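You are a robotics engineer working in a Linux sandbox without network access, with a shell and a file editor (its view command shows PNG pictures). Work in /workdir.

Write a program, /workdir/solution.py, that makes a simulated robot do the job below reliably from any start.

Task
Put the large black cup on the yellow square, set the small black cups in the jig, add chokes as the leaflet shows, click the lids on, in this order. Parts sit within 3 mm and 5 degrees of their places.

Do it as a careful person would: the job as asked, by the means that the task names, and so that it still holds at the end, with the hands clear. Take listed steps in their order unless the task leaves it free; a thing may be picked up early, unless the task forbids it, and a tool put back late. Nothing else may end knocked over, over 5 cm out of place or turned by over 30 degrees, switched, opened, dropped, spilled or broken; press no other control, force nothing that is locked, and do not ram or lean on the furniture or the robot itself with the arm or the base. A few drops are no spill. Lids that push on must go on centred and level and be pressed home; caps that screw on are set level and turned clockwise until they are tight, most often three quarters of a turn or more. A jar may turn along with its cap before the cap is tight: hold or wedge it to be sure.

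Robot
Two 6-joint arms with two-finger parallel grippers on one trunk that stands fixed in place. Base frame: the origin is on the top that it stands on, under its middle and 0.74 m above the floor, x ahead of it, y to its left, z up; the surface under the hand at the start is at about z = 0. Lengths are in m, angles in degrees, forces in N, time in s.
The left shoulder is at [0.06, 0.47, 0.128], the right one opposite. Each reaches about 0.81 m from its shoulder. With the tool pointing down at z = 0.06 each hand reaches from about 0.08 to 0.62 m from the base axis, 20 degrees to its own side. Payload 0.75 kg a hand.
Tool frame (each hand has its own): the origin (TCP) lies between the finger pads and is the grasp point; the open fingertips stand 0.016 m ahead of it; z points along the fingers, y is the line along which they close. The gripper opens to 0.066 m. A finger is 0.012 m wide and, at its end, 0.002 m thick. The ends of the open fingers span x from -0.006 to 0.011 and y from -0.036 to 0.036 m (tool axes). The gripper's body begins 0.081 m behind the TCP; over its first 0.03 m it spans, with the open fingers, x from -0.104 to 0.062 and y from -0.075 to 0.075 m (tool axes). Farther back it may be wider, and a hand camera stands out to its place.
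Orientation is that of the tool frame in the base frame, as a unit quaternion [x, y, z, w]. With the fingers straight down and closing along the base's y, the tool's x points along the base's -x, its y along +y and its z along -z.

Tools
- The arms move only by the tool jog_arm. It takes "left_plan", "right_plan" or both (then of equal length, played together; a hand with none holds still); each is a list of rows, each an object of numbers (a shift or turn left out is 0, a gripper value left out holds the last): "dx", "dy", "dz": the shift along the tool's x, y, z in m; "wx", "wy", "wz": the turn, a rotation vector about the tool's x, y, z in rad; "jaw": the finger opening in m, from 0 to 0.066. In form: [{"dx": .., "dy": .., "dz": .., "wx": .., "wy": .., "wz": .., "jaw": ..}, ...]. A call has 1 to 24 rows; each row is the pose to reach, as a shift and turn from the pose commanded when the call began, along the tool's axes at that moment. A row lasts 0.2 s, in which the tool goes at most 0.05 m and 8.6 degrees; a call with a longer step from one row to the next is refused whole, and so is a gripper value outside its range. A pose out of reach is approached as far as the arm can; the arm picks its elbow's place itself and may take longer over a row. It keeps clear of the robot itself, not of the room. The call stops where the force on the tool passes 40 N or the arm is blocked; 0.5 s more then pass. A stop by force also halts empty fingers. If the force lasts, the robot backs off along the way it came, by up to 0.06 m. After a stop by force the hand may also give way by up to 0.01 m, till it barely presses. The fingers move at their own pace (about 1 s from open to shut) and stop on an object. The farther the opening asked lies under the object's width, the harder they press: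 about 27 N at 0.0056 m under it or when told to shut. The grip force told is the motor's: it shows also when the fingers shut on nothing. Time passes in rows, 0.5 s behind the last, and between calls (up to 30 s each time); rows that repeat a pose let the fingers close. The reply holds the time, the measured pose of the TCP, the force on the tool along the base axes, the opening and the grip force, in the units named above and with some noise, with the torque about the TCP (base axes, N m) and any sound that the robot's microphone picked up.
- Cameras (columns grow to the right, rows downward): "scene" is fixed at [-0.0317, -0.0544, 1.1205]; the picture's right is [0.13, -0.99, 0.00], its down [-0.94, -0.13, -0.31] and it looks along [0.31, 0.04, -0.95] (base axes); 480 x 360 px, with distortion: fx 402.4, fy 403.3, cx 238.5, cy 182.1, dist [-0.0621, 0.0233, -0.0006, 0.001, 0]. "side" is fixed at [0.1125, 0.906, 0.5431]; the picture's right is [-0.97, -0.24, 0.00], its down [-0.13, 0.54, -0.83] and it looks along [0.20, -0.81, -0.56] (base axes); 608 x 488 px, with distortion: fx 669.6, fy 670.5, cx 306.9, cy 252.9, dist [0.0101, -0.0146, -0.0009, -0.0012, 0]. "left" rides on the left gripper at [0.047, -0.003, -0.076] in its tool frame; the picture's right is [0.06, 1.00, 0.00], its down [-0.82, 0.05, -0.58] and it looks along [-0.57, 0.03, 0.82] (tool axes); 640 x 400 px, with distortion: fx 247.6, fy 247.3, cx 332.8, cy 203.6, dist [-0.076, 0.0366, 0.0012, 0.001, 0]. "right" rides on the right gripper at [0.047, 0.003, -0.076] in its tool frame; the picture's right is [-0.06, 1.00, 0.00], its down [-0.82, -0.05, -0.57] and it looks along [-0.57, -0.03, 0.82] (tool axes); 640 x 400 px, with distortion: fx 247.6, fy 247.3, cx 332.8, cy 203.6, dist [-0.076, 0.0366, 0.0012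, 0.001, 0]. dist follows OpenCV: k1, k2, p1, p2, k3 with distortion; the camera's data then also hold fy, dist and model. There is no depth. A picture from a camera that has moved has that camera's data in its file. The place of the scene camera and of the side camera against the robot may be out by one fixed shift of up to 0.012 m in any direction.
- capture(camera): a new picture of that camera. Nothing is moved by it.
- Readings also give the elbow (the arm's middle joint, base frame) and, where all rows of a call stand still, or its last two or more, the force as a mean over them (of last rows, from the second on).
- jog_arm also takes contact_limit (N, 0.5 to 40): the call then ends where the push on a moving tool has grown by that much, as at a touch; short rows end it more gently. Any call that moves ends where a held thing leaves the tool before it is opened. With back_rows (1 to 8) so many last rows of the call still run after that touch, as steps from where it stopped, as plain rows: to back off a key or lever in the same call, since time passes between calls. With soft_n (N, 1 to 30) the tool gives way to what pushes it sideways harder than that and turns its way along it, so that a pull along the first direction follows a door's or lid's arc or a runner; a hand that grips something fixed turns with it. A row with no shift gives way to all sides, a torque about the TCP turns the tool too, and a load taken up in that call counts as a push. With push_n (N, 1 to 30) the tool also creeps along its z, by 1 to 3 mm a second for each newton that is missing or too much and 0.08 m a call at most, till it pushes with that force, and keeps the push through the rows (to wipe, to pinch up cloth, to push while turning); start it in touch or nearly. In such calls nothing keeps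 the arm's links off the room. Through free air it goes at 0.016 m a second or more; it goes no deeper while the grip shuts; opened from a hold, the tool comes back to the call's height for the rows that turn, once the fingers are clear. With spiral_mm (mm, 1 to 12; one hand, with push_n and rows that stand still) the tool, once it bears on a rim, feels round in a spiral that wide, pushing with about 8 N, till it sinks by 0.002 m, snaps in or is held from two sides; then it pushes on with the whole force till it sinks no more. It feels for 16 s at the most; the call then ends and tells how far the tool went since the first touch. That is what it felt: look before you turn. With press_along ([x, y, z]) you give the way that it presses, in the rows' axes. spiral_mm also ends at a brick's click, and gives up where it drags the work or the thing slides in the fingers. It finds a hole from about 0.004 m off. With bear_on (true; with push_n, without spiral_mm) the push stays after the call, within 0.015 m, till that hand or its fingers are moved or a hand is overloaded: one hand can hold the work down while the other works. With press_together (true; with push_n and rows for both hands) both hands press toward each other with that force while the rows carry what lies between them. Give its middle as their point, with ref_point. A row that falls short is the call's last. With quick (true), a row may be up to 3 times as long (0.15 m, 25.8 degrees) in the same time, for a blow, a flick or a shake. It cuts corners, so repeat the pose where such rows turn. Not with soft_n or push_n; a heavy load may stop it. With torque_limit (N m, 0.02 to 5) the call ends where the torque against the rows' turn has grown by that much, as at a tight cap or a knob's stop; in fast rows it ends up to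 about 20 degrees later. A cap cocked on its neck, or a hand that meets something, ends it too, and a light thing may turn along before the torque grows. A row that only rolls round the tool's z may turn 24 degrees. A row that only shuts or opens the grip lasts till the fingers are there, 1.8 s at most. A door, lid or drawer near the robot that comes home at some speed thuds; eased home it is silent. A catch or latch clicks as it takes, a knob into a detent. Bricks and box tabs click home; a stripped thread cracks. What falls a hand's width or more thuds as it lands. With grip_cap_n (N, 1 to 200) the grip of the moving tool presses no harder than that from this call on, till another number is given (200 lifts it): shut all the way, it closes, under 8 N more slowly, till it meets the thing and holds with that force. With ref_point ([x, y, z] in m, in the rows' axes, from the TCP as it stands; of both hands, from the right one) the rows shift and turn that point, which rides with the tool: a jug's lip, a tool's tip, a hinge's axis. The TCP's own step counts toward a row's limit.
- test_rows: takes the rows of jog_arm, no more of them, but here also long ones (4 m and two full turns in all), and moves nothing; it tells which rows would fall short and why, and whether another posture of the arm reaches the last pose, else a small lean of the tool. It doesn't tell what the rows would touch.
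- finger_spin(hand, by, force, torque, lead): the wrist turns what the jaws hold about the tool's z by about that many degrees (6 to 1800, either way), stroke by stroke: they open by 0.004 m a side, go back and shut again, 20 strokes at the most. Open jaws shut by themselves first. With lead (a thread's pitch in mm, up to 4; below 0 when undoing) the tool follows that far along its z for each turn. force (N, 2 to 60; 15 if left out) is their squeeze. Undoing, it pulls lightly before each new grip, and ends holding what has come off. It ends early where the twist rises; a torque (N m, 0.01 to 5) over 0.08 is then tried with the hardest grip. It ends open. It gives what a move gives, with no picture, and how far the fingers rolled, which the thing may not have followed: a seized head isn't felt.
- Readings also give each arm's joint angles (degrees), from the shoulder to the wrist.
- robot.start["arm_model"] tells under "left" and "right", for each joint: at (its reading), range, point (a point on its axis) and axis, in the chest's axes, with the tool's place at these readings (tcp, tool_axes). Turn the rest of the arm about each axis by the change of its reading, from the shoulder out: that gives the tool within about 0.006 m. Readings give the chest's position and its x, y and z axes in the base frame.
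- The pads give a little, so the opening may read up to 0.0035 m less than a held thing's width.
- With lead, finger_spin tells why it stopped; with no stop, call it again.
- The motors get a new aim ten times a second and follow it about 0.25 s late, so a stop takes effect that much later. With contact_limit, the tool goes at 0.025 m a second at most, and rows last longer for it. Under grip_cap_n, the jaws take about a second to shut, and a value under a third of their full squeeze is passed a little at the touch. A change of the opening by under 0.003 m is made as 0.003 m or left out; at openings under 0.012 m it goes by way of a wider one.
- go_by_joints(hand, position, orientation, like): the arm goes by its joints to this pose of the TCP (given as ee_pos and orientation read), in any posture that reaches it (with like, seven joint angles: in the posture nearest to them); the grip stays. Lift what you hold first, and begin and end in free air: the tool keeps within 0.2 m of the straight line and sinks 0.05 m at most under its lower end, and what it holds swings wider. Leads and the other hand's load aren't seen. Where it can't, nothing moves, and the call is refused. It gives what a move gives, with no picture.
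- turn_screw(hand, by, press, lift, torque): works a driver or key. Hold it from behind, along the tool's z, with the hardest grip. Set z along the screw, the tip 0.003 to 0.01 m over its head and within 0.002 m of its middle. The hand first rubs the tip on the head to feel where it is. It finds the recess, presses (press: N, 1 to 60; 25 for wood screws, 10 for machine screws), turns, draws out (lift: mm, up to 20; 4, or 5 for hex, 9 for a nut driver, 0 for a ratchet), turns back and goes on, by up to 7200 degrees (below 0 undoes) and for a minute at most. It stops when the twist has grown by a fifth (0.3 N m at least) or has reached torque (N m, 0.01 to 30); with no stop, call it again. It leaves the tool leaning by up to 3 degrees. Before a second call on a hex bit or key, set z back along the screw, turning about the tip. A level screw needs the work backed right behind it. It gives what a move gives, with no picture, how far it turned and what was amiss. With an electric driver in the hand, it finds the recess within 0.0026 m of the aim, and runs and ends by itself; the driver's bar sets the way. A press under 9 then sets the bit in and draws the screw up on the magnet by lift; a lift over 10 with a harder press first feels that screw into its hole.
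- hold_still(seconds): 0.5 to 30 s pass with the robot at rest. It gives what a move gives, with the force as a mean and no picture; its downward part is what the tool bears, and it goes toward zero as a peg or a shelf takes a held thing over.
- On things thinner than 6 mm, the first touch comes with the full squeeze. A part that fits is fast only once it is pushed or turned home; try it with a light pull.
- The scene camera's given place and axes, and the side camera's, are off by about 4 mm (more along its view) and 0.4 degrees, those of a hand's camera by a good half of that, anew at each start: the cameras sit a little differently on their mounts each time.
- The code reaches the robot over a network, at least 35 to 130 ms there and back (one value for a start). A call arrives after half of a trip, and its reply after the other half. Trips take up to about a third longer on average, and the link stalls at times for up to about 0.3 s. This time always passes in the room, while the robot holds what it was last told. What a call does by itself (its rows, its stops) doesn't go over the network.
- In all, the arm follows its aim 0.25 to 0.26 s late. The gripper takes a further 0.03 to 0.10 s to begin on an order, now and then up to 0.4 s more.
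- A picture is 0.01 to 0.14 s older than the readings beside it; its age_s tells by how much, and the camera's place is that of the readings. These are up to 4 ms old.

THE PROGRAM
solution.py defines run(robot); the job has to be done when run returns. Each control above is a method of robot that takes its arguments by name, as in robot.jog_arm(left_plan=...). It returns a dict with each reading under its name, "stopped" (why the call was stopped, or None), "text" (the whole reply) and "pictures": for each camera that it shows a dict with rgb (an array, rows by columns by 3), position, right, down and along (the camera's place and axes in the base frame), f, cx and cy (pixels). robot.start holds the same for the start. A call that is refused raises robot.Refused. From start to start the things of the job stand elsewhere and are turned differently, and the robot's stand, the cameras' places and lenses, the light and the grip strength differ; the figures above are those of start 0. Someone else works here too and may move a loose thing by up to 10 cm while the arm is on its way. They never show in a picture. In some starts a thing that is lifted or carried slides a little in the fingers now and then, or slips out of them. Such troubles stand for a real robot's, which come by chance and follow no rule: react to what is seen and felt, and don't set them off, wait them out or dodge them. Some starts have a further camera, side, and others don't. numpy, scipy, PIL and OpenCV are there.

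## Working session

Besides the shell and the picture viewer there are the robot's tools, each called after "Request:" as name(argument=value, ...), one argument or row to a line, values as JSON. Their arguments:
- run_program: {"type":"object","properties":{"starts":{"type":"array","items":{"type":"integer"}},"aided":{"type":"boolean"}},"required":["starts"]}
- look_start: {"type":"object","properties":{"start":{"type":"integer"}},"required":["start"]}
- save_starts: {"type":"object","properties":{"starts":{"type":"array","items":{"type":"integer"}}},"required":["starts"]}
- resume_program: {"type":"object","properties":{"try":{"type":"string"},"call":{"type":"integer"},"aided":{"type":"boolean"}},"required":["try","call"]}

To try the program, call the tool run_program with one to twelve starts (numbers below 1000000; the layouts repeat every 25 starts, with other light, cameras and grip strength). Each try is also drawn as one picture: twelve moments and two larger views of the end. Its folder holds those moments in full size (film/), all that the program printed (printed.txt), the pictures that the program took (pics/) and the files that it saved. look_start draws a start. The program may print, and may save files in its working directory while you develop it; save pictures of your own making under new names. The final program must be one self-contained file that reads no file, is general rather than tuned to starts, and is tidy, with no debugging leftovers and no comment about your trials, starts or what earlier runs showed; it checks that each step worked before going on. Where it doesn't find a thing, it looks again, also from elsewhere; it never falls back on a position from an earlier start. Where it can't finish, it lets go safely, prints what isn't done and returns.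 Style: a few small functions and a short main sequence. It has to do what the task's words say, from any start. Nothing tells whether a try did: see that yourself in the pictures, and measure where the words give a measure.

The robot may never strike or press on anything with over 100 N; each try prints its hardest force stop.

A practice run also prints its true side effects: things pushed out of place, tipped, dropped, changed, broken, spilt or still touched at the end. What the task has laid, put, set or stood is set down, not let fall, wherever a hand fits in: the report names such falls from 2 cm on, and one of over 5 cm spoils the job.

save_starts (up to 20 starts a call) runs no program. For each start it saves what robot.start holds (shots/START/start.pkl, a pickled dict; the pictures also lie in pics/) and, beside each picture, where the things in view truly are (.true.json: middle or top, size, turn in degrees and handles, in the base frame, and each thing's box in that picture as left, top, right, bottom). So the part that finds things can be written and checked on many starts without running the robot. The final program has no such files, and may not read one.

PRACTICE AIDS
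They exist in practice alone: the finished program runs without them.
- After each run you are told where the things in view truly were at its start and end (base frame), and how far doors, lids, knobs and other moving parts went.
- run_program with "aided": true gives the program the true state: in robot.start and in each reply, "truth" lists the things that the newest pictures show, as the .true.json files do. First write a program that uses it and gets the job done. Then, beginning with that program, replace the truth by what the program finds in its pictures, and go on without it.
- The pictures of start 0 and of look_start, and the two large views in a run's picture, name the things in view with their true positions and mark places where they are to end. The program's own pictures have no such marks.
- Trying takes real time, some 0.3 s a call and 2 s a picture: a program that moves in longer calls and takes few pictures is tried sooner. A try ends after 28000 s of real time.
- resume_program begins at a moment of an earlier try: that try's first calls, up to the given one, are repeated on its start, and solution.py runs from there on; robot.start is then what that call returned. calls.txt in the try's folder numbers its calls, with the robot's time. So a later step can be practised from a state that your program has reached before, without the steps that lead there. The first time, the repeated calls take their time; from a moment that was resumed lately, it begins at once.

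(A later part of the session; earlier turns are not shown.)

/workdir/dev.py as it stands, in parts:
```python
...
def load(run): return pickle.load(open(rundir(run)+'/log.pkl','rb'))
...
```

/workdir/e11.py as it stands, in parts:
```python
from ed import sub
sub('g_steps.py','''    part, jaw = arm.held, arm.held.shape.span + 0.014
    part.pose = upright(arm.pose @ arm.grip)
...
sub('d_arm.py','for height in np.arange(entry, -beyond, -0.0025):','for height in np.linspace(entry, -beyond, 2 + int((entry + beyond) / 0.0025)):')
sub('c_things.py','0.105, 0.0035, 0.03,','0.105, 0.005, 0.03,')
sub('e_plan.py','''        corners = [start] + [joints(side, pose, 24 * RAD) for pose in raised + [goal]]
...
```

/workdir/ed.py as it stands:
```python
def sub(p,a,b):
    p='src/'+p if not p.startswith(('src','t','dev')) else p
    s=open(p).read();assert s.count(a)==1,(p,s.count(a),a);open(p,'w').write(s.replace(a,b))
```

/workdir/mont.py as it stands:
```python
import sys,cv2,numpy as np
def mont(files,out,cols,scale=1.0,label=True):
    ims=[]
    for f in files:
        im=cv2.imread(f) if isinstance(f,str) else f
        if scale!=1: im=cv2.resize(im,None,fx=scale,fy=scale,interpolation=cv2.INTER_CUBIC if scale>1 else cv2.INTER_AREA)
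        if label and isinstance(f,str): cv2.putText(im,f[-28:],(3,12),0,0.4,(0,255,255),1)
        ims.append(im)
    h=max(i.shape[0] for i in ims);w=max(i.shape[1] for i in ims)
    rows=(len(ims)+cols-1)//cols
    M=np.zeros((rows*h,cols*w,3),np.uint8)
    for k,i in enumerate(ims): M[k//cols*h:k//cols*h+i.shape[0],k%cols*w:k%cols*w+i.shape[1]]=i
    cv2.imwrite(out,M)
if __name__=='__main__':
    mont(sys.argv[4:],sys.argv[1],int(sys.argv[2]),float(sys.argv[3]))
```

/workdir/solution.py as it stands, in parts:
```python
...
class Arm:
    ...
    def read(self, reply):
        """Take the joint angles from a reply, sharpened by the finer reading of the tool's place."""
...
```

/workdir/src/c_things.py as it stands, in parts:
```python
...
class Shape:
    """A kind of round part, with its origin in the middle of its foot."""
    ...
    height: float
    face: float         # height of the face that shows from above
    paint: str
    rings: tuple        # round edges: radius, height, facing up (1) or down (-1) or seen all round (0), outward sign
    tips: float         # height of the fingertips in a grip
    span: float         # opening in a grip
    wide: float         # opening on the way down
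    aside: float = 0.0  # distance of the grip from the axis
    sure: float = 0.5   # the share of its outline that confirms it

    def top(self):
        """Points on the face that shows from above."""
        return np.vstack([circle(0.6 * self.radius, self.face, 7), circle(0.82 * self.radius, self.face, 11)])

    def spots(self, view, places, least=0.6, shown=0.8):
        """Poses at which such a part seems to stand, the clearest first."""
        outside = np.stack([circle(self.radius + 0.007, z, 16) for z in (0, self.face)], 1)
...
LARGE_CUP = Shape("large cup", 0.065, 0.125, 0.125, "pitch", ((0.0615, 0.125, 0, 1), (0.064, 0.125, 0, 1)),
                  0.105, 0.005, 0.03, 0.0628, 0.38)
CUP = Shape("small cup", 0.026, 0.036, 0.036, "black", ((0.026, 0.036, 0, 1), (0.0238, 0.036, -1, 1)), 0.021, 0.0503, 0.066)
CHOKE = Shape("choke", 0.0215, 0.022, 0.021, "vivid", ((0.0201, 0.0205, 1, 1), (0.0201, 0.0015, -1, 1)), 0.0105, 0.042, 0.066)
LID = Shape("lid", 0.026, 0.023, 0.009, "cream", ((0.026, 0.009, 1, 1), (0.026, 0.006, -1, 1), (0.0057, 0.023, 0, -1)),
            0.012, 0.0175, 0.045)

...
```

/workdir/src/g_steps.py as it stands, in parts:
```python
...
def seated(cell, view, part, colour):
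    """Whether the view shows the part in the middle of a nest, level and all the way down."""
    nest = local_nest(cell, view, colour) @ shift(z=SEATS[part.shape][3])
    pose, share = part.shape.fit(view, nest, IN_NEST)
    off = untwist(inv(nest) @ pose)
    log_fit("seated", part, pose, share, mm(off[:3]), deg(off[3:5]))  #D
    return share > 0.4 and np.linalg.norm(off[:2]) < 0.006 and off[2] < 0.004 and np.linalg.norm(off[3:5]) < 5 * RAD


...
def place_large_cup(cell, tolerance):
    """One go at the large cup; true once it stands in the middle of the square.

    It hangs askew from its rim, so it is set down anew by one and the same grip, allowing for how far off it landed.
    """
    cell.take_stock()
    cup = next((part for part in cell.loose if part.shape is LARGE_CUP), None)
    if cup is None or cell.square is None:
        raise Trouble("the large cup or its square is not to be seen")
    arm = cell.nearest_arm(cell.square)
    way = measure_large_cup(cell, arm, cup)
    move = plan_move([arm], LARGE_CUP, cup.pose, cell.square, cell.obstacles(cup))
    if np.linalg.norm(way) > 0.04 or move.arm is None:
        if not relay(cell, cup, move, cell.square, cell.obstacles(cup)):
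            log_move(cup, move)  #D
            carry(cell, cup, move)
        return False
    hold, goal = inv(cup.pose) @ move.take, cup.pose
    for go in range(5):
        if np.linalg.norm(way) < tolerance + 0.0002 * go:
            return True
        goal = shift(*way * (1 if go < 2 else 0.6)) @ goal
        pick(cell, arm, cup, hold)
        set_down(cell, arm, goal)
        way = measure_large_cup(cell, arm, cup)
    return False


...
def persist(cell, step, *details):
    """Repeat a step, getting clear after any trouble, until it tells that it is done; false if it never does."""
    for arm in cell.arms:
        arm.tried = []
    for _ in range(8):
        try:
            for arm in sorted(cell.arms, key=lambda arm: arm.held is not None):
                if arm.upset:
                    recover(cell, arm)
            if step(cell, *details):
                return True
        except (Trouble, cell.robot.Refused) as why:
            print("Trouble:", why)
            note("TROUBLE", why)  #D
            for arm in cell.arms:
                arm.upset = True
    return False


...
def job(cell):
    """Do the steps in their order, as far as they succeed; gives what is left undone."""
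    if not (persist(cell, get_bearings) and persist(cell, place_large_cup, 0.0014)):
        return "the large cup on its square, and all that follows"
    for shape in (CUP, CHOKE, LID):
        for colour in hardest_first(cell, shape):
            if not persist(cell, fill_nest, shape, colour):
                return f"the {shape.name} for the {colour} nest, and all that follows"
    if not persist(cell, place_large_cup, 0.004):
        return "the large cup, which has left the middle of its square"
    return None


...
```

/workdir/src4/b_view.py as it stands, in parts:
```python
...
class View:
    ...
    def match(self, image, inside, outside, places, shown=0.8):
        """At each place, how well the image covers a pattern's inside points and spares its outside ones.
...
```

```bash
cd /workdir; awk -F'[][]' '$2>=365 && $2<=395' runs/027_start55/notes.txt | grep -v step | cut -c1-210; echo; awk -F'[][]' '$2>=36 && $2<=290' runs/027_start57/notes.txt | grep -E "MOVE|TROUBLE|cup off|locate|noticed" | cut -c1-190
```

```text
[368]   jig 80 [-0.3 -0.2 -0.4]
[368]   seated blue choke [341.9 -44.9   8.7] 0.59 [ 0.9 -1.4 -3.3] [-0.2  0. ] | vs truth [ 0.9  0.1 -3.3] tilt 0
[368] MOVE yellow choke yellow right cost 0.3 tilt 8 [10. 50. 59.  0. 63. -0.] [70. 49. 54. -0. 69.  0.]
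[373]   locate yellow choke [ 601.6 -382.2    0.1] 0.19 | vs truth [ 290.6 -854.2    0.1] tilt 0
[373] TROUBLE the yellow choke is not where it was
[376] noticed yellow choke 0.53 [ 600.8 -371.6]
[376] MOVE yellow choke yellow right cost 0.3 tilt 8 [12. 52. 56. -5. 66. 33.] [70. 49. 54. -0. 69.  0.]
[378]   locate yellow choke [ 578.9 -396.1    0. ] 0.19 | vs truth [ 267.9 -868.1    0. ] tilt 0
[378] TROUBLE the yellow choke is not where it was
[384] noticed yellow choke 1.0 [309.5 474.8]
[384] MOVE yellow choke yellow left cost 0.0 tilt 0 [  1.   7. 127.   0.  47.  -0.] [-66.  38.  73.  -0.  69.   0.]
[387]   locate yellow choke [307.6 473.4   0.2] 0.95 | vs truth [-3.4  1.4  0.2] tilt 0
[389]   locate yellow choke [308.1 473.3   0.1] 0.94 | vs truth [-2.9  1.3  0.1] tilt 0
[391]   locate yellow choke [307.8 473.3  -0.2] 0.83 | vs truth [-3.2  1.3 -0.2] tilt 0
[391]   pre0 [-0.2 -0.5 -0.3]
[391]   pre [-0.2 -0.5 -0.3]
[393]   first yellow choke [308.2 472.6  -1.2] 0.88 [ 1.1 -0.5  0.5] in tool [ 3.  -0.1 26.4] | vs truth [-2.7  0.6 -1.2] tilt 0

[39]   locate large cup [523.6 -83.5  -0.1] 0.58 | vs truth [ 4.7 -2.4 -0.6] tilt 0
[39] large cup off [-124.7 -197.9]
[39] MOVE large cup right cost 1.4 tilt 10 [39. 50. 41. -9. 84. 60.] [20. 12. 99. -1. 59.  7.]
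[41]   locate large cup [523.  -82.    1.5] 0.83 | vs truth [ 4.1 -1.   1. ] tilt 0
[43]   locate large cup [523.4 -81.8   1. ] 0.76 | vs truth [ 4.4 -0.7  0.5] tilt 0
[70]   locate large cup [ 400.2 -280.2    2.1] 0.51 | vs truth [ 3.3 -0.3  1.6] tilt 0
[70] large cup off [-1.4 -0.9]
[72]   locate large cup [ 400.4 -280.9    2.5] 0.86 | vs truth [ 3.4 -0.9  2. ] tilt 0
[74]   locate large cup [ 400.6 -281.1    2.4] 0.86 | vs truth [ 3.6 -1.   1.9] tilt 0
[98]   locate large cup [ 396.3 -280.6    2. ] 0.52 | vs truth [ 2.3 -0.6  1.5] tilt 0
[98] large cup off [ 2.1 -0.3]
[100]   locate large cup [ 396.6 -281.7    2.5] 0.82 | vs truth [ 2.6 -1.6  2. ] tilt 0
[102]   locate large cup [ 395.7 -283.     3.3] 0.09 | vs truth [30.7 61.   2.8] tilt 0
[102] TROUBLE the large cup is not where it was
[105] noticed large cup 0.97 [ 371.8 -346.5]
[109]   locate large cup [ 367.5 -344.2    2.4] 0.56 | vs truth [ 2.5 -0.2  1.9] tilt 0
[109] large cup off [31.2 63.4]
[109] MOVE large cup right cost 0.0 tilt 0 [ 33.   6. 106.   0.  69. -20.] [ 38.  16.  94.   0.  70. -21.]
[111]   locate large cup [ 368.6 -343.8    2.7] 0.67 | vs truth [3.6 0.2 2.2] tilt 0
[113]   locate large cup [ 368.8 -343.5    2.5] 0.71 | vs truth [3.6 0.6 2. ] tilt 0
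[137]   locate large cup [ 399.7 -276.9    1.5] 0.52 | vs truth [2.7 0.  1. ] tilt 0
[137] large cup off [-1.5 -4.1]
[139]   locate large cup [ 400.9 -278.1    2.9] 0.81 | vs truth [ 3.9 -1.1  2.4] tilt 0
[141]   locate large cup [ 401.  -278.3    2.5] 0.89 | vs truth [ 4.  -1.3  2. ] tilt 0
[162]   locate large cup [ 395.8 -283.     2. ] 0.52 | vs truth [ 2.8 -0.   1.5] tilt 0
[162] large cup off [3.1 1.9]
[164]   locate large cup [ 396.5 -284.3    3.1] 0.82 | vs truth [ 3.6 -1.3  2.6] tilt 0
[166]   locate large cup [ 396.8 -284.5    2.7] 0.89 | vs truth [ 3.7 -1.4  2.2] tilt 0
[188]   locate large cup [ 400.7 -279.1    1.9] 0.52 | vs truth [ 2.7 -0.1  1.4] tilt 0
[188] large cup off [-2.3 -2. ]
[190]   locate large cup [ 401.8 -280.1    2.9] 0.84 | vs truth [ 3.8 -1.1  2.4] tilt 0
[192]   locate large cup [ 402.  -280.6    2.9] 0.84 | vs truth [ 4.  -1.5  2.4] tilt 0
[213]   locate large cup [ 400.1 -280.     1.6] 0.51 | vs truth [ 3.1 -1.   1.1] tilt 0
[213] large cup off [-1.5 -1.5]
[215]   locate large cup [ 401.3 -280.7    2.8] 0.87 | vs truth [ 4.3 -1.6  2.3] tilt 0
[217]   locate large cup [ 401.4 -280.9    2.7] 0.81 | vs truth [ 4.3 -1.9  2.2] tilt 0
[242]   locate large cup [ 399.7 -278.7    2.1] 0.52 | vs truth [2.7 0.3 1.6] tilt 0
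[242] large cup off [-1.1 -2. ]
[244]   locate large cup [ 400.7 -280.3    3. ] 0.81 | vs truth [ 3.7 -1.3  2.5] tilt 0
[246]   locate large cup [ 401.1 -280.4    2.7] 0.87 | vs truth [ 4.1 -1.4  2.2] tilt 0
[270]   locate large cup [ 398.7 -282.6    2. ] 0.52 | vs truth [ 2.7 -0.6  1.5] tilt 0
[270] large cup off [-0.2  1.5]
[272]   locate large cup [ 398.9 -282.6    2.2] 0.53 | vs truth [ 3.  -0.7  1.7] tilt 0
[272] large cup off [-0.1  1.6]
[274]   locate large cup [ 400.5 -282.3    3. ] 0.70 | vs truth [ 4.5 -0.2  2.5] tilt 0
[276]   locate large cup [ 400.3 -282.4    2.5] 0.73 | vs truth [ 4.2 -0.1  2. ] tilt 0
```

```bash
cd /workdir; cat > t38.py <<'E'
from dev import *
import re,collections
R=collections.defaultdict(list)
def kind(n): return n if 'choke' in n else {'large black cup':'large cup','small black cup':'small cup','cream lid':'lid'}.get(n)
for d in sorted(sum((glob.glob(f'runs/{a}_*') for a in sys.argv[1:]),[])):
    L=load(d)
    for l in open(d+'/notes.txt'):
        m=re.match(r'\[(\d+)\] (noticed|rejected) (.*) ([\d.]+) \[(.*)\]',l)
        if m:
            i=int(m[1]);p=np.array(m[5].split(),float)/1e3;T=L[i].get('truth') or []
            dist=min([np.linalg.norm(p-t['centre'][:2]) for t in T if kind(t['name'])==m[3]]+[9])
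            real=dist<.03
            R[(m[3].split()[-1] if 'choke' in m[3] else m[3],L[i]['kind'],real)].append(float(m[4]))
            if (real and float(m[4])<.7) or (not real and float(m[4])>.4): print(d,i,L[i]['kind'],m[2],m[3],m[4],p,'REAL' if real else 'ghost')
for k in sorted(R): print(k,len(R[k]),np.percentile(R[k],[0,5,25,50,100]).round(2))
E
python t38.py 024 025 026 027; python dev.py runs/027_start55 2 1 35 373 376 378
```

```text
runs/024_start20 33 scene noticed  large cup 1.0 0.96 [ 0.5138 -0.2779] ghost
runs/024_start20 33 scene noticed  small cup 0.96 0.94 [0.4241 0.3027] ghost
runs/024_start20 33 scene noticed  small cup 0.92 0.69 [0.4361 0.0974] ghost
runs/024_start20 33 scene noticed  small cup 0.91 0.77 [0.3179 0.1265] ghost
runs/024_start20 33 scene noticed  small cup 0.56 0.77 [ 0.1651 -0.0748] ghost
runs/024_start20 33 scene noticed red choke 0.98 1.0 [0.2236 0.21  ] ghost
runs/024_start20 33 scene noticed yellow choke 0.98 0.83 [0.2909 0.4029] ghost
runs/024_start20 33 scene noticed blue choke 0.96 1.0 [0.4424 0.0245] ghost
runs/024_start20 33 scene noticed green choke 0.91 1.0 [0.1602 0.0206] ghost
runs/024_start20 33 scene noticed  lid 0.86 1.0 [ 0.4873 -0.1325] ghost
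runs/024_start20 33 scene noticed  lid 0.77 1.0 [ 0.096  -0.2558] ghost
runs/024_start20 33 scene noticed  lid 0.73 1.0 [ 0.0774 -0.1583] ghost
runs/024_start20 35 scene noticed  lid 0.54 0.54 [0.5353 0.0575] ghost
runs/024_start20 376 scene noticed yellow choke 0.66 0.78 [ 0.4772 -0.5019] ghost
runs/024_start22 33 scene noticed  large cup 1.0 1.0 [ 0.6016 -0.2037] ghost
runs/024_start22 33 scene noticed  small cup 0.97 0.71 [0.3111 0.3702] ghost
runs/024_start22 33 scene noticed  small cup 0.95 1.0 [0.4337 0.0822] ghost
runs/024_start22 33 scene noticed  small cup 0.93 0.91 [0.2412 0.0901] ghost
runs/024_start22 33 scene noticed  small cup 0.77 0.83 [0.116  0.0209] ghost
runs/024_start22 33 scene noticed red choke 0.96 1.0 [0.4141 0.1626] ghost
runs/024_start22 33 scene noticed green choke 0.93 1.0 [0.1986 0.3238] ghost
runs/024_start22 33 scene noticed blue choke 0.92 1.0 [0.1396 0.1848] ghost
runs/024_start22 33 scene noticed yellow choke 0.92 1.0 [0.3216 0.228 ] ghost
runs/024_start22 33 scene noticed  lid 0.9 1.0 [ 0.4768 -0.2747] ghost
runs/024_start22 33 scene noticed  lid 0.86 1.0 [ 0.2576 -0.2917] ghost
runs/024_start22 33 scene noticed  lid 0.85 1.0 [ 0.1213 -0.1204] ghost
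runs/024_start22 33 scene noticed  lid 0.82 1.0 [ 0.1567 -0.2353] ghost
runs/024_start25 37 scene noticed  large cup 1.0 0.96 [ 0.4191 -0.2518] ghost
runs/024_start25 37 scene noticed  small cup 0.99 0.84 [0.3399 0.3441] ghost
runs/024_start25 37 scene noticed  small cup 0.95 0.83 [ 0.1294 -0.1226] ghost
runs/024_start25 37 scene noticed  small cup 0.94 1.0 [0.306  0.1671] ghost
runs/024_start25 37 scene noticed  small cup 0.55 0.8 [0.1394 0.2565] ghost
runs/024_start25 37 scene noticed yellow choke 0.99 1.0 [0.1748 0.1057] ghost
runs/024_start25 37 scene noticed blue choke 0.98 1.0 [0.4623 0.2508] ghost
runs/024_start25 37 scene noticed green choke 0.92 0.88 [0.027 0.113] ghost
runs/024_start25 37 scene noticed  lid 0.95 1.0 [ 0.4516 -0.054 ] ghost
runs/024_start25 37 scene noticed  lid 0.94 1.0 [ 0.2496 -0.4456] ghost
runs/024_start25 37 scene noticed  lid 0.92 1.0 [ 0.2603 -0.3561] ghost
runs/024_start25 37 scene noticed  lid 0.91 1.0 [ 0.1656 -0.2469] ghost
runs/024_start25 39 scene noticed red choke 1.0 1.0 [0.2057 0.4638] ghost
runs/024_start26 38 scene noticed  large cup 1.0 1.0 [ 0.627  -0.0659] ghost
runs/024_start26 38 scene noticed  small cup 1.0 0.81 [0.4026 0.3714] ghost
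runs/024_start26 38 scene noticed  small cup 1.0 0.88 [0.0893 0.3005] ghost
runs/024_start26 38 scene noticed  small cup 0.97 1.0 [0.15   0.1612] ghost
runs/024_start26 38 scene noticed yellow choke 1.0 1.0 [0.2515 0.2177] ghost
runs/024_start26 38 scene noticed red choke 1.0 1.0 [0.2381 0.3156] ghost
runs/024_start26 38 scene noticed blue choke 0.98 1.0 [0.4459 0.2425] ghost
runs/024_start26 38 scene noticed green choke 0.92 1.0 [0.2453 0.411 ] ghost
runs/024_start26 38 scene noticed  lid 0.95 1.0 [ 0.189  -0.1993] ghost
runs/024_start26 38 scene noticed  lid 0.95 0.98 [ 0.3652 -0.1451] ghost
runs/024_start26 38 scene noticed  lid 0.89 1.0 [0.1216 0.0309] ghost
runs/024_start26 38 scene noticed  lid 0.83 0.98 [ 0.3561 -0.3993] ghost
runs/024_start26 40 scene noticed  small cup 0.99 0.84 [0.3234 0.5811] ghost
runs/024_start26 56 scene noticed  large cup 1.0 1.0 [0.6094 0.0134] ghost
runs/024_start27 39 scene noticed  large cup 1.0 0.98 [ 0.5349 -0.1056] ghost
runs/024_start27 39 scene noticed  small cup 1.0 0.71 [0.0784 0.1905] ghost
runs/024_start27 39 scene noticed  small cup 1.0 0.84 [0.1885 0.2518] ghost
runs/024_start27 39 scene noticed  small cup 1.0 0.95 [0.3424 0.2639] ghost
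runs/024_start27 39 scene noticed  small cup 0.99 0.93 [0.4457 0.1519] ghost
runs/024_start27 39 scene noticed red choke 1.0 0.84 [0.4395 0.4583] ghost
runs/024_start27 39 scene noticed yellow choke 1.0 0.97 [0.2617 0.3308] ghost
runs/024_start27 39 scene noticed blue choke 0.99 0.91 [0.3461 0.3375] ghost
runs/024_start27 39 scene noticed green choke 0.94 1.0 [0.1128 0.0773] ghost
runs/024_start27 39 scene noticed  lid 0.99 1.0 [ 0.1598 -0.1207] ghost
runs/024_start27 39 scene noticed  lid 0.96 0.95 [ 0.3228 -0.1687] ghost
runs/024_start27 39 scene noticed  lid 0.95 1.0 [ 0.1368 -0.212 ] ghost
runs/024_start27 39 scene noticed  lid 0.9 0.91 [ 0.2645 -0.4257] ghost
runs/024_start28 33 scene noticed  large cup 1.0 0.99 [ 0.6397 -0.0111] ghost
runs/024_start28 33 scene noticed  small cup 1.0 0.59 [0.443  0.2417] ghost
runs/024_start28 33 scene noticed  small cup 0.99 0.73 [0.34   0.2813] ghost
runs/024_start28 33 scene noticed  small cup 0.97 0.82 [0.2257 0.2737] ghost
runs/024_start28 33 scene noticed  small cup 0.97 0.93 [0.0616 0.2018] ghost
runs/024_start28 33 scene noticed yellow choke 0.95 1.0 [0.1586 0.6127] ghost
runs/024_start28 33 scene noticed  lid 0.91 1.0 [ 0.1516 -0.1997] ghost
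runs/024_start28 33 scene noticed  lid 0.85 1.0 [ 0.4061 -0.0866] ghost
runs/024_start28 33 scene noticed  lid 0.81 0.99 [ 0.5125 -0.148 ] ghost
runs/024_start28 33 scene noticed  lid 0.78 0.99 [ 0.2821 -0.1551] ghost
runs/024_start28 35 scene noticed red choke 0.97 1.0 [0.2905 0.4159] ghost
runs/024_start28 35 scene noticed blue choke 0.96 1.0 [0.4476 0.3743] ghost
runs/024_start28 35 scene noticed green choke 0.96 1.0 [0.4088 0.5602] ghost
runs/024_start28 57 scene noticed  large cup 1.0 0.98 [ 0.6406 -0.0121] ghost
runs/024_start28 417 look noticed  lid 0.86 0.96 [ 0.2689 -0.2009] ghost
runs/024_start29 40 scene noticed  large cup 1.0 1.0 [ 0.5087 -0.0796] ghost
runs/024_start29 40 scene noticed  small cup 0.99 1.0 [ 0.1319 -0.0373] ghost
runs/024_start29 40 scene noticed  small cup 0.98 1.0 [0.2849 0.209 ] ghost
runs/024_start29 40 scene noticed  small cup 0.94 1.0 [0.2425 0.29  ] ghost
runs/024_start29 40 scene noticed yellow choke 0.99 1.0 [0.4587 0.3054] ghost
runs/024_start29 40 scene noticed blue choke 0.94 1.0 [0.4   0.393] ghost
runs/024_start29 40 scene noticed red choke 0.92 1.0 [0.1508 0.2558] ghost
runs/024_start29 40 scene noticed  lid 0.89 1.0 [ 0.213  -0.2087] ghost
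runs/024_start29 40 scene noticed  lid 0.85 1.0 [ 0.2903 -0.294 ] ghost
runs/024_start29 40 scene noticed  lid 0.85 1.0 [ 0.178  -0.3807] ghost
runs/024_start29 40 scene noticed  lid 0.8 0.98 [ 0.3069 -0.1871] ghost
runs/024_start29 42 scene noticed  small cup 0.97 1.0 [0.2546 0.4623] ghost
runs/024_start29 42 scene noticed green choke 0.89 1.0 [0.3341 0.5331] ghost
runs/024_start30 39 scene noticed  large cup 1.0 0.88 [ 0.572  -0.0912] ghost
runs/024_start30 39 scene noticed  small cup 1.0 0.76 [0.4257 0.1737] ghost
runs/024_start30 39 scene noticed  small cup 0.97 0.77 [0.0248 0.2386] ghost
runs/024_start30 39 scene noticed  small cup 0.96 0.61 [0.3074 0.1918] ghost
runs/024_start30 39 scene noticed  small cup 0.94 1.0 [ 0.1457 -0.0064] ghost
runs/024_start30 39 scene noticed yellow choke 1.0 0.84 [0.3081 0.4686] ghost
runs/024_start30 39 scene noticed red choke 1.0 0.84 [0.3321 0.3151] ghost
runs/024_start30 39 scene noticed blue choke 1.0 0.83 [0.3909 0.4122] ghost
runs/024_start30 39 scene noticed green choke 0.88 1.0 [0.102  0.1423] ghost
runs/024_start30 39 scene noticed  lid 0.97 1.0 [ 0.1238 -0.1901] ghost
runs/024_start30 39 scene noticed  lid 0.96 0.97 [ 0.3005 -0.1687] ghost
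runs/024_start30 39 scene noticed  lid 0.94 0.93 [ 0.2199 -0.1812] ghost
runs/024_start30 39 scene noticed  lid 0.91 0.83 [ 0.4837 -0.2268] ghost
runs/025_start20 33 scene noticed small cup 0.69 [0.4361 0.0974] REAL
runs/025_start20 33 scene noticed lid 0.51 [0.553  0.0662] ghost
runs/025_start32 37 scene noticed small cup 0.65 [0.2202 0.326 ] REAL
runs/025_start33 39 scene noticed small cup 0.64 [0.1185 0.2087] REAL
runs/025_start33 39 scene noticed green choke 0.67 [0.2362 0.5331] REAL
runs/025_start34 38 scene noticed small cup 0.65 [0.2747 0.4239] REAL
runs/025_start34 38 scene noticed small cup 0.68 [0.4104 0.3135] REAL
runs/025_start34 38 scene noticed small cup 0.67 [0.3199 0.1579] REAL
runs/025_start34 38 scene noticed small cup 0.65 [0.1557 0.3629] REAL
runs/025_start35 39 scene noticed small cup 0.66 [0.2758 0.4303] REAL
runs/025_start35 102 look noticed small cup 0.66 [0.3765 0.4477] REAL
runs/026_start40 40 scene noticed small cup 0.69 [0.4499 0.2261] REAL
runs/026_start42 39 scene noticed small cup 0.69 [0.3343 0.2775] REAL
runs/026_start42 39 scene noticed small cup 0.65 [0.114  0.1204] REAL
runs/026_start43 34 scene noticed small cup 0.78 [0.0424 0.1451] ghost
runs/026_start44 38 scene noticed small cup 0.65 [0.0409 0.2633] REAL
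runs/026_start44 40 scene rejected yellow choke 0.42 [ 0.5605 -0.3582] ghost
runs/026_start47 33 scene noticed small cup 0.62 [0.2389 0.0813] REAL
runs/026_start47 33 scene noticed small cup 0.65 [0.3065 0.3683] REAL
runs/026_start49 33 scene noticed small cup 0.66 [0.3597 0.3743] REAL
runs/027_start50 37 scene noticed small cup 0.67 [0.1252 0.2559] REAL
runs/027_start51 38 scene noticed small cup 0.67 [0.0914 0.3028] REAL
runs/027_start54 41 scene noticed small cup 0.68 [ 0.1303 -0.0372] REAL
runs/027_start54 107 look noticed small cup 0.66 [0.1361 0.0283] REAL
runs/027_start55 40 scene noticed small cup 0.66 [ 0.1494 -0.0015] REAL
runs/027_start55 40 scene noticed yellow choke 0.53 [ 0.5964 -0.3738] ghost
runs/027_start55 376 scene noticed yellow choke 0.53 [ 0.6008 -0.3716] ghost
runs/027_start57 35 scene noticed small cup 0.63 [0.4288 0.2606] REAL
runs/027_start57 35 scene noticed small cup 0.68 [0.2193 0.3257] REAL
runs/027_start57 35 scene noticed small cup 0.66 [0.3134 0.3438] REAL
runs/027_start58 36 scene noticed small cup 0.68 [0.3727 0.3715] REAL
runs/027_start59 38 scene noticed small cup 0.67 [0.274  0.4197] REAL
runs/027_start59 38 scene noticed small cup 0.62 [0.4073 0.3022] REAL
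runs/027_start59 38 scene noticed small cup 0.65 [0.3205 0.1537] REAL
runs/027_start59 38 scene noticed small cup 0.62 [0.1578 0.3501] REAL
runs/027_start60 38 scene noticed small cup 0.61 [0.0343 0.1576] REAL
(' large cup 0.57', 'scene', False) 1 [0.32 0.32 0.32 0.32 0.32]
(' large cup 0.65', 'scene', False) 1 [0.28 0.28 0.28 0.28 0.28]
(' large cup 1.0', 'scene', False) 10 [0.88 0.92 0.96 0.98 1.  ]
(' lid 0.54', 'scene', False) 1 [0.54 0.54 0.54 0.54 0.54]
(' lid 0.73', 'scene', False) 1 [1. 1. 1. 1. 1.]
(' lid 0.77', 'scene', False) 1 [1. 1. 1. 1. 1.]
(' lid 0.78', 'scene', False) 1 [0.99 0.99 0.99 0.99 0.99]
(' lid 0.8', 'scene', False) 1 [0.98 0.98 0.98 0.98 0.98]
(' lid 0.81', 'scene', False) 1 [0.99 0.99 0.99 0.99 0.99]
(' lid 0.82', 'scene', False) 1 [1. 1. 1. 1. 1.]
(' lid 0.83', 'scene', False) 1 [0.98 0.98 0.98 0.98 0.98]
(' lid 0.85', 'scene', False) 4 [1. 1. 1. 1. 1.]
(' lid 0.86', 'look', False) 1 [0.96 0.96 0.96 0.96 0.96]
(' lid 0.86', 'scene', False) 2 [1. 1. 1. 1. 1.]
(' lid 0.89', 'scene', False) 2 [1. 1. 1. 1. 1.]
(' lid 0.9', 'scene', False) 2 [0.91 0.91 0.93 0.96 1.  ]
(' lid 0.91', 'scene', False) 3 [0.83 0.85 0.92 1.   1.  ]
(' lid 0.92', 'scene', False) 1 [1. 1. 1. 1. 1.]
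(' lid 0.94', 'scene', False) 2 [0.93 0.93 0.95 0.97 1.  ]
(' lid 0.95', 'scene', False) 4 [0.98 0.98 1.   1.   1.  ]
(' lid 0.96', 'scene', False) 2 [0.95 0.95 0.96 0.96 0.97]
(' lid 0.97', 'scene', False) 1 [1. 1. 1. 1. 1.]
(' lid 0.99', 'scene', False) 1 [1. 1. 1. 1. 1.]
(' small cup 0.55', 'scene', False) 1 [0.8 0.8 0.8 0.8 0.8]
(' small cup 0.56', 'scene', False) 1 [0.77 0.77 0.77 0.77 0.77]
(' small cup 0.77', 'scene', False) 1 [0.83 0.83 0.83 0.83 0.83]
(' small cup 0.91', 'scene', False) 1 [0.77 0.77 0.77 0.77 0.77]
(' small cup 0.92', 'scene', False) 1 [0.69 0.69 0.69 0.69 0.69]
(' small cup 0.93', 'scene', False) 1 [0.91 0.91 0.91 0.91 0.91]
(' small cup 0.94', 'scene', False) 3 [1. 1. 1. 1. 1.]
(' small cup 0.95', 'scene', False) 2 [0.83 0.84 0.87 0.92 1.  ]
(' small cup 0.96', 'scene', False) 2 [0.61 0.63 0.69 0.77 0.94]
(' small cup 0.97', 'scene', False) 6 [0.71 0.72 0.78 0.88 1.  ]
(' small cup 0.98', 'scene', False) 1 [1. 1. 1. 1. 1.]
(' small cup 0.99', 'scene', False) 5 [0.73 0.75 0.84 0.84 1.  ]
(' small cup 1.0', 'scene', False) 7 [0.59 0.63 0.74 0.81 0.95]
('0.66', 'scene', False) 1 [0.78 0.78 0.78 0.78 0.78]
('0.88', 'scene', False) 1 [1. 1. 1. 1. 1.]
('0.89', 'scene', False) 1 [1. 1. 1. 1. 1.]
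('0.91', 'scene', False) 1 [1. 1. 1. 1. 1.]
('0.92', 'scene', False) 5 [0.88 0.9  1.   1.   1.  ]
('0.93', 'scene', False) 1 [1. 1. 1. 1. 1.]
('0.94', 'scene', False) 2 [1. 1. 1. 1. 1.]
('0.95', 'scene', False) 1 [1. 1. 1. 1. 1.]
('0.96', 'scene', False) 4 [1. 1. 1. 1. 1.]
('0.97', 'scene', False) 1 [1. 1. 1. 1. 1.]
('0.98', 'scene', False) 4 [0.83 0.86 0.96 1.   1.  ]
('0.99', 'scene', False) 3 [0.91 0.92 0.96 1.   1.  ]
('1.0', 'scene', False) 8 [0.83 0.83 0.84 0.9  1.  ]
('choke', 'look', np.True_) 4 [0.81 0.83 0.89 0.95 1.02]
('choke', 'scene', np.False_) 5 [0.33 0.34 0.38 0.42 0.53]
('choke', 'scene', np.True_) 129 [0.67 0.96 1.   1.   1.02]
('large cup', 'scene', np.True_) 36 [0.86 0.93 0.97 0.99 1.  ]
('lid', 'look', np.False_) 2 [0.32 0.32 0.34 0.35 0.38]
('lid', 'scene', np.False_) 1 [0.51 0.51 0.51 0.51 0.51]
('lid', 'scene', np.True_) 129 [0.82 0.9  1.   1.   1.  ]
('small cup', 'look', np.False_) 1 [0.23 0.23 0.23 0.23 0.23]
('small cup', 'look', np.True_) 3 [0.66 0.66 0.66 0.66 0.7 ]
('small cup', 'scene', np.False_) 1 [0.78 0.78 0.78 0.78 0.78]
('small cup', 'scene', np.True_) 128 [0.61 0.65 0.71 0.82 1.  ]
```

View /workdir/v/a.png

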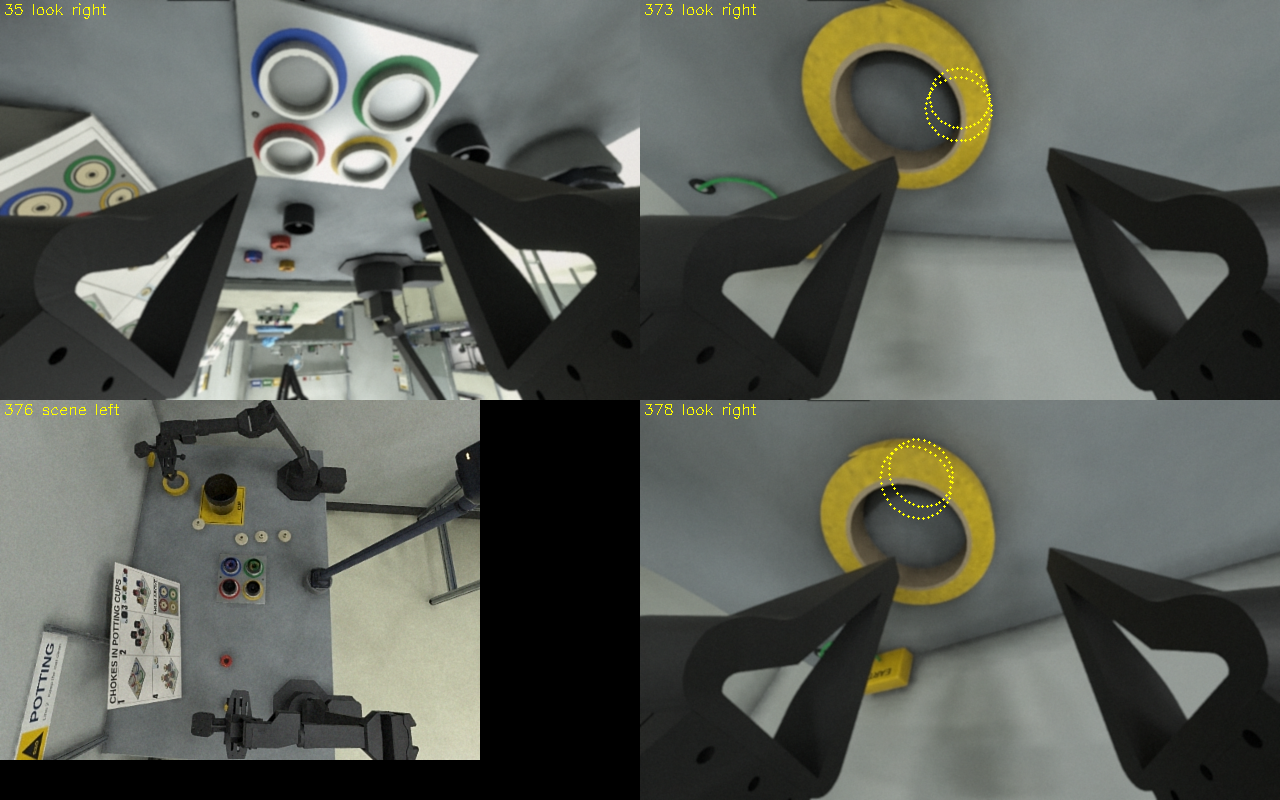

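```bash
cd /workdir; cat > t39.py <<'E'
from dev import *
import re,collections
R=collections.defaultdict(list)
for d in sorted(sum((glob.glob(f'runs/{a}_*') for a in sys.argv[1:]),[])):
    for l in open(d+'/notes.txt'):
        m=re.match(r'\[(\d+)\]\s+(locate|seated|first) (.*?) \[[^\]]*\] ([\d.]+) .*vs truth \[(.*)\]',l)
        if m:
            e=np.array(m[5].split(),float);R[(m[2],m[3].split()[-1] if 'choke' in m[3] else m[3],bool(np.linalg.norm(e)<20))].append(float(m[4]))
for k in sorted(R): print(k,len(R[k]),np.percentile(R[k],[0,1,5,50,100]).round(2))
E
python t39.py 024 025 026 027
python - <<'E'
import glob,re,numpy as np
A=[]
for d in sorted(glob.glob('/workdir/runs/02[5-7]_*')):
    for l in open(d+'/notes.txt'):
        m=re.match(r'\[(\d+)\]\s+seated (.*?) \[[^\]]*\] ([\d.]+) \[(.*?)\] \[(.*?)\]',l)
        if m:
            o=np.array(m[4].split(),float);t=np.array(m[5].split(),float)
            A.append((m[2].split()[-1],float(m[3]),np.hypot(*o[:2]),o[2],np.hypot(*t)))
for k in('cup','choke','lid'):
    a=np.array([x[1:] for x in A if x[0]==k]);print(k,len(a));print(np.percentile(a,[0,1,50,99,100],axis=0).round(2).T)
E
```

```text
('first', 'choke', True) 169 [0.45 0.55 0.61 0.77 0.92]
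('first', 'lid', True) 159 [0.78 0.8  0.87 0.94 1.  ]
('first', 'small cup', True) 160 [0.48 0.56 0.68 0.9  1.  ]
('locate', 'choke', False) 4 [0.   0.   0.   0.1  0.19]
('locate', 'choke', True) 509 [0.59 0.64 0.69 0.81 1.  ]
('locate', 'large cup', False) 5 [0.03 0.03 0.03 0.05 0.09]
('locate', 'large cup', True) 420 [0.45 0.47 0.48 0.6  0.96]
('locate', 'lid', False) 3 [0.02 0.02 0.03 0.13 0.34]
('locate', 'lid', True) 482 [0.63 0.71 0.78 0.99 1.  ]
('locate', 'small cup', False) 4 [0.   0.   0.   0.   0.02]
('locate', 'small cup', True) 486 [0.62 0.71 0.78 0.95 1.  ]
('seated', 'choke', False) 2 [0.   0.   0.   0.04 0.09]
('seated', 'choke', True) 159 [0.45 0.5  0.55 0.66 1.  ]
('seated', 'lid', True) 156 [0.66 0.68 0.72 0.94 0.99]
('seated', 'small cup', True) 160 [0.79 0.82 0.86 0.95 1.  ]
cup 128
[[ 0.79  0.81  0.95  1.    1.  ]
 [ 0.1   0.13  0.67  1.24  1.26]
 [-1.9  -1.77 -1.   -0.43 -0.4 ]
 [ 0.    0.    0.22  0.62  0.7 ]]
choke 128
[[  0.5    0.51   0.65   0.9    1.  ]
 [  0.2    0.3    1.8    4.81   5.14]
 [-10.7   -9.17  -4.1   -1.43  -1.2 ]
 [  0.     0.     0.36   1.35   1.49]]
lid 128
[[ 0.66  0.68  0.94  0.99  0.99]
 [ 0.    0.1   0.6   1.58  1.64]
 [-0.3   0.03  1.1   2.4   2.5 ]
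 [ 0.1   0.11  0.58  1.2   1.22]]
```

```bash
cd /workdir; python - <<'E'
from ed import sub
sub('c_things.py','''CHOKE = Shape("choke", 0.0215, 0.022, 0.021, "vivid", ((0.0201, 0.0205, 1, 1), (0.0201, 0.0015, -1, 1)), 0.0105, 0.042, 0.066)''',
'''CHOKE = Shape("choke", 0.0215, 0.022, 0.021, "vivid", ((0.0201, 0.0205, 1, 1), (0.0201, 0.0015, -1, 1)),
              tips=0.0105, span=0.042, wide=0.066)''')
sub('c_things.py','''            0.012, 0.0175, 0.045)''','''            tips=0.012, span=0.0175, wide=0.045)''')
sub('c_things.py','''                  0.105, 0.005, 0.03, 0.0628, 0.38)''','''                  tips=0.105, span=0.005, wide=0.03, aside=0.0628, sure=0.38)''')
sub('c_things.py','''((0.026, 0.036, 0, 1), (0.0238, 0.036, -1, 1)), 0.021, 0.0503, 0.066)''','''((0.026, 0.036, 0, 1), (0.0238, 0.036, -1, 1)),
            tips=0.021, span=0.0503, wide=0.066, sure=0.5)''')
sub('c_things.py','    sure: float = 0.5   # the share','    sure: float = 0.58  # the share')
sub('g_steps.py','np.linalg.norm(off[:2]) < 0.006 and','np.linalg.norm(off[:2]) < 0.008 and')
sub('g_steps.py','< tolerance + 0.0002 * go:','< tolerance:')
sub('g_steps.py','place_large_cup, 0.0014)','place_large_cup, 0.0016)')
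sub('g_steps.py','place_large_cup, 0.004)','place_large_cup, 0.0028)')
sub('g_steps.py','except (Trouble, cell.robot.Refused) as why:','except (Trouble, ValueError, cell.robot.Refused) as why:')
E
cat > final.sh <<'E'
#!/bin/sh
cat src/[a-y]_*.py | grep -v '#D$' > solution.py
E
chmod +x final.sh; ./final.sh; wc solution.py; grep -n "note(\|record(\|log_\|LOG\|mm(\|deg(\|truth\|open(" solution.py; python -m pyflakes solution.py 2>&1 | head; awk '{ if (length($0)>125) n++ } END {print n " long lines"}' solution.py; awk '{print length($0)}' solution.py | sort -n | tail -3; python - <<'E'
import ast,re
src=open('/workdir/solution.py').read();t=ast.parse(src)
names=[n.name for n in ast.walk(t) if isinstance(n,(ast.FunctionDef,ast.ClassDef))]+[x.id for n in t.body if isinstance(n,ast.Assign) for tt in n.targets for x in ast.walk(tt) if isinstance(x,ast.Name)]
print([n for n in names if len(re.findall(r'\b'+n+r'\b',src))<2], len(names))
attrs=set(re.findall(r'self\.(\w+)',src));print([a for a in attrs if len(re.findall(r'\.'+a+r'\b',src))<2])
print(sorted([(n.end_lineno-n.lineno+1,n.name) for n in ast.walk(t) if isinstance(n,ast.FunctionDef)])[-10:])
E
```

```text
 1269  7752 61903 solution.py
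python3.13: No module named pyflakes
15 long lines
133
136
138
['__str__'] 175
['table_colour', 'rings', 'plausible', 'contrast']
[(17, 'lower'), (18, 'calibrate'), (19, 'fit'), (20, 'fit'), (20, 'plan_path'), (20, 'recover'), (24, 'calibrate'), (25, 'pick'), (25, 'place_large_cup'), (26, 'insert')]
```

```bash
cd /workdir; awk 'length($0)>120 {print FILENAME":"FNR": "length($0)": "$0}' src/[a-y]_*.py | grep -v '#D$' | cut -c1-200
```

```text
src/b_view.py:41: 123:         colours = colours[np.isfinite(colours[:, 0])] if np.isfinite(colours).sum() > 30 else self.rgb[:100].reshape(-1, 3)
src/b_view.py:83: 131:             return ramp(self.tint("yellow") / (self.grey + 0.15), 0.05, 0.13) * ramp(vivid, 0.65, 0.45) * ramp(self.grey, 0.5, 0.8)
src/b_view.py:85: 124:             cool = np.maximum(self.rgb[..., 1] - self.rgb[..., 0], self.rgb[..., 2] - self.rgb[..., 1]) / (self.grey + 0.15)
src/b_view.py:104: 129:         scores = np.array([self.match(image, apply(turn("z", yaw), inside), apply(turn("z", yaw), outside)[:, None], places, 0.6)
src/b_view.py:123: 122:         off = steps[best + 2] + np.clip(0.25 * (before - after) / np.minimum(before - 2 * peak + after, -1e-6), -0.5, 0.5)
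src/c_things.py:62: 123:             rows.append(np.c_[points, sign * radial][shown & (cap * (eye[2] - z) * ((eye - points) * radial).sum(1) <= 0)])
src/c_things.py:124: 122:         score, pose = view.best_match(image, np.vstack(middles[:, None] + band), np.vstack(middles[:, None] + 0.5 * band),
src/c_things.py:145: 122:                     edge = view.edges(tints[colour], pose, middle + radius * rays, np.cross((0, 0, 1), rays), sign * rays,
src/c_things.py:172: 136:     return [np.vstack([apply(t, row) for t in turns]) for row in (side, np.tile((0, 1, 0), (count, 1)), np.tile((1, 0, 0), (count, 1)))]
src/c_things.py:176: 129:     return view.best_match(view.paint("yellow"), square_sides(SQUARE_HALF - 0.015, 5)[0], square_sides(SQUARE_HALF + 0.01, 5)[0],
src/d_arm.py:9: 123: FINE = np.array([0.02, 1, 0.005, 1, 1, 0.1])            # their share in fine moves; the waist and the elbow stick and jump
src/d_arm.py:67: 125:         places = np.array([apply(forward(self.side, q + 1e-4 * unit), point) for unit in np.r_[np.zeros((1, 6)), np.eye(6)]])
src/d_arm.py:74: 123:             q = q + FINE * (slope.T @ np.linalg.solve(slope * FINE @ slope.T, place - apply(forward(self.side, q), point)))
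src/d_arm.py:96: 121:         """Play joint aims as rows, dividing steps that are too long; a call that stops or falls short raises Trouble."""
src/d_arm.py:152: 121:         """Line the held part's foot up just over the entry height, then sink it past its place until something bears it.
src/d_arm.py:190: 126:         hand = np.vstack([grid((-0.03, 0.05), (-0.08, 0.08), (-0.12, -0.06)), grid((-0.12,), (-0.035, 0.035), (-0.16, -0.08)),
src/d_arm.py:193: 126:         return [SHOULDER[self.side] + foot, np.vstack(ends[:2]), np.vstack(ends[1:]), np.vstack([ends[2], apply(tool, hand)])]
src/e_plan.py:8: 127: BODY_BALLS = np.array([(0, 0.055, -0.095, 0.028), (0, -0.055, -0.095, 0.028), (0, 0, -0.105, 0.045), (0.048, 0, -0.085, 0.022),
src/e_plan.py:25: 130:     own = (np.linalg.norm(middles - (*SHOULDER[side][:2], 0.03), axis=1) - KEEP_OUT - balls[:, 3])[:len(balls) - len(cargo)].min()
src/e_plan.py:38: 138:     return (max(55 - bend, 0) / 22)**2 + (max(30 - pitch, 0) / 12)**2 + 0.4 * (spin / 90)**4 + 0.3 * (spin / 90)**2 + 0.3 * (roll / 60)**2
src/e_plan.py:42: 123:     """The cost and the tool pose of the best way round to hold a part at a place; hold is the tool in the part's frame."""
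src/e_plan.py:69: 121:         hold = shift(lead, aside, shape.tips + 0.005 * abs(np.sin(tilt * RAD))) @ facing(0, tilt * RAD) @ frame(at=-TIPS)
src/f_cell.py:44: 121:             face = apply(self.leaflet @ shift(0.022), leaflet_face(np.linspace(-0.92, 0.92, 14), np.linspace(0, 0.9, 7)))
src/f_cell.py:79: 123:             options.append((strain(q) + crowding(clearance(arm.side, q, 0.066, obstacles) - 0.015) + (tilt / 25)**2, tool))
src/f_cell.py:148: 126:         """Whether a spot may be a missing part, and not a known thing, a picture on the leaflet or a corner of the square."""
src/f_cell.py:149: 124:         leaflet = cv2.convexHull(view.pixels(apply(self.leaflet, leaflet_face((-1, 0, 1), (0, 0.5, 1)))).astype(np.float32))
src/f_cell.py:150: 126:         on_leaflet = cv2.pointPolygonTest(leaflet, view.pixels(apply(part.pose, (0, 0, part.shape.face))).tolist(), False) > 0
src/f_cell.py:153: 124:         return (self.missing(part.shape, part.colour) > 0 and self.free(part.pose[None, :3, 3], 0.45 * part.shape.radius)[0]
src/f_cell.py:163: 129:         places = TABLE[(np.linalg.norm(TABLE - eye, axis=1) < 1.9 * eye[2]) & np.isfinite(sample(view.grey, view.pixels(TABLE)))]
src/g_steps.py:5: 133: # Heights of a part's foot over the jig's plate: where it enters, where the fingers bring it, how much higher will do, where it ends.
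src/g_steps.py:14: 123:     """Measure where a loose part stands. If it has gone, forget it, note what the view shows instead and raise Trouble."""
src/g_steps.py:147: 127:         goal = bring(cell, arm, cell.jig.nest(colour) @ seat, entry - rest, lambda view: local_nest(cell, view, colour) @ seat)
src/g_steps.py:181: 132:         if first.cost + 2 < move.cost and first.cost + plan_move(cell.arms, part.shape, spot, goal, obstacles).cost + 2 < move.cost:
src/g_steps.py:263: 124:     """A part that is not on the table may have dropped into its nest; true if it is home there. A lid is taken up again."""
src/g_steps.py:281: 124:     move, part = min(((plan_move(cell.arms, shape, part.pose, goal, cell.obstacles(part, colour)), part) for part in parts),
```

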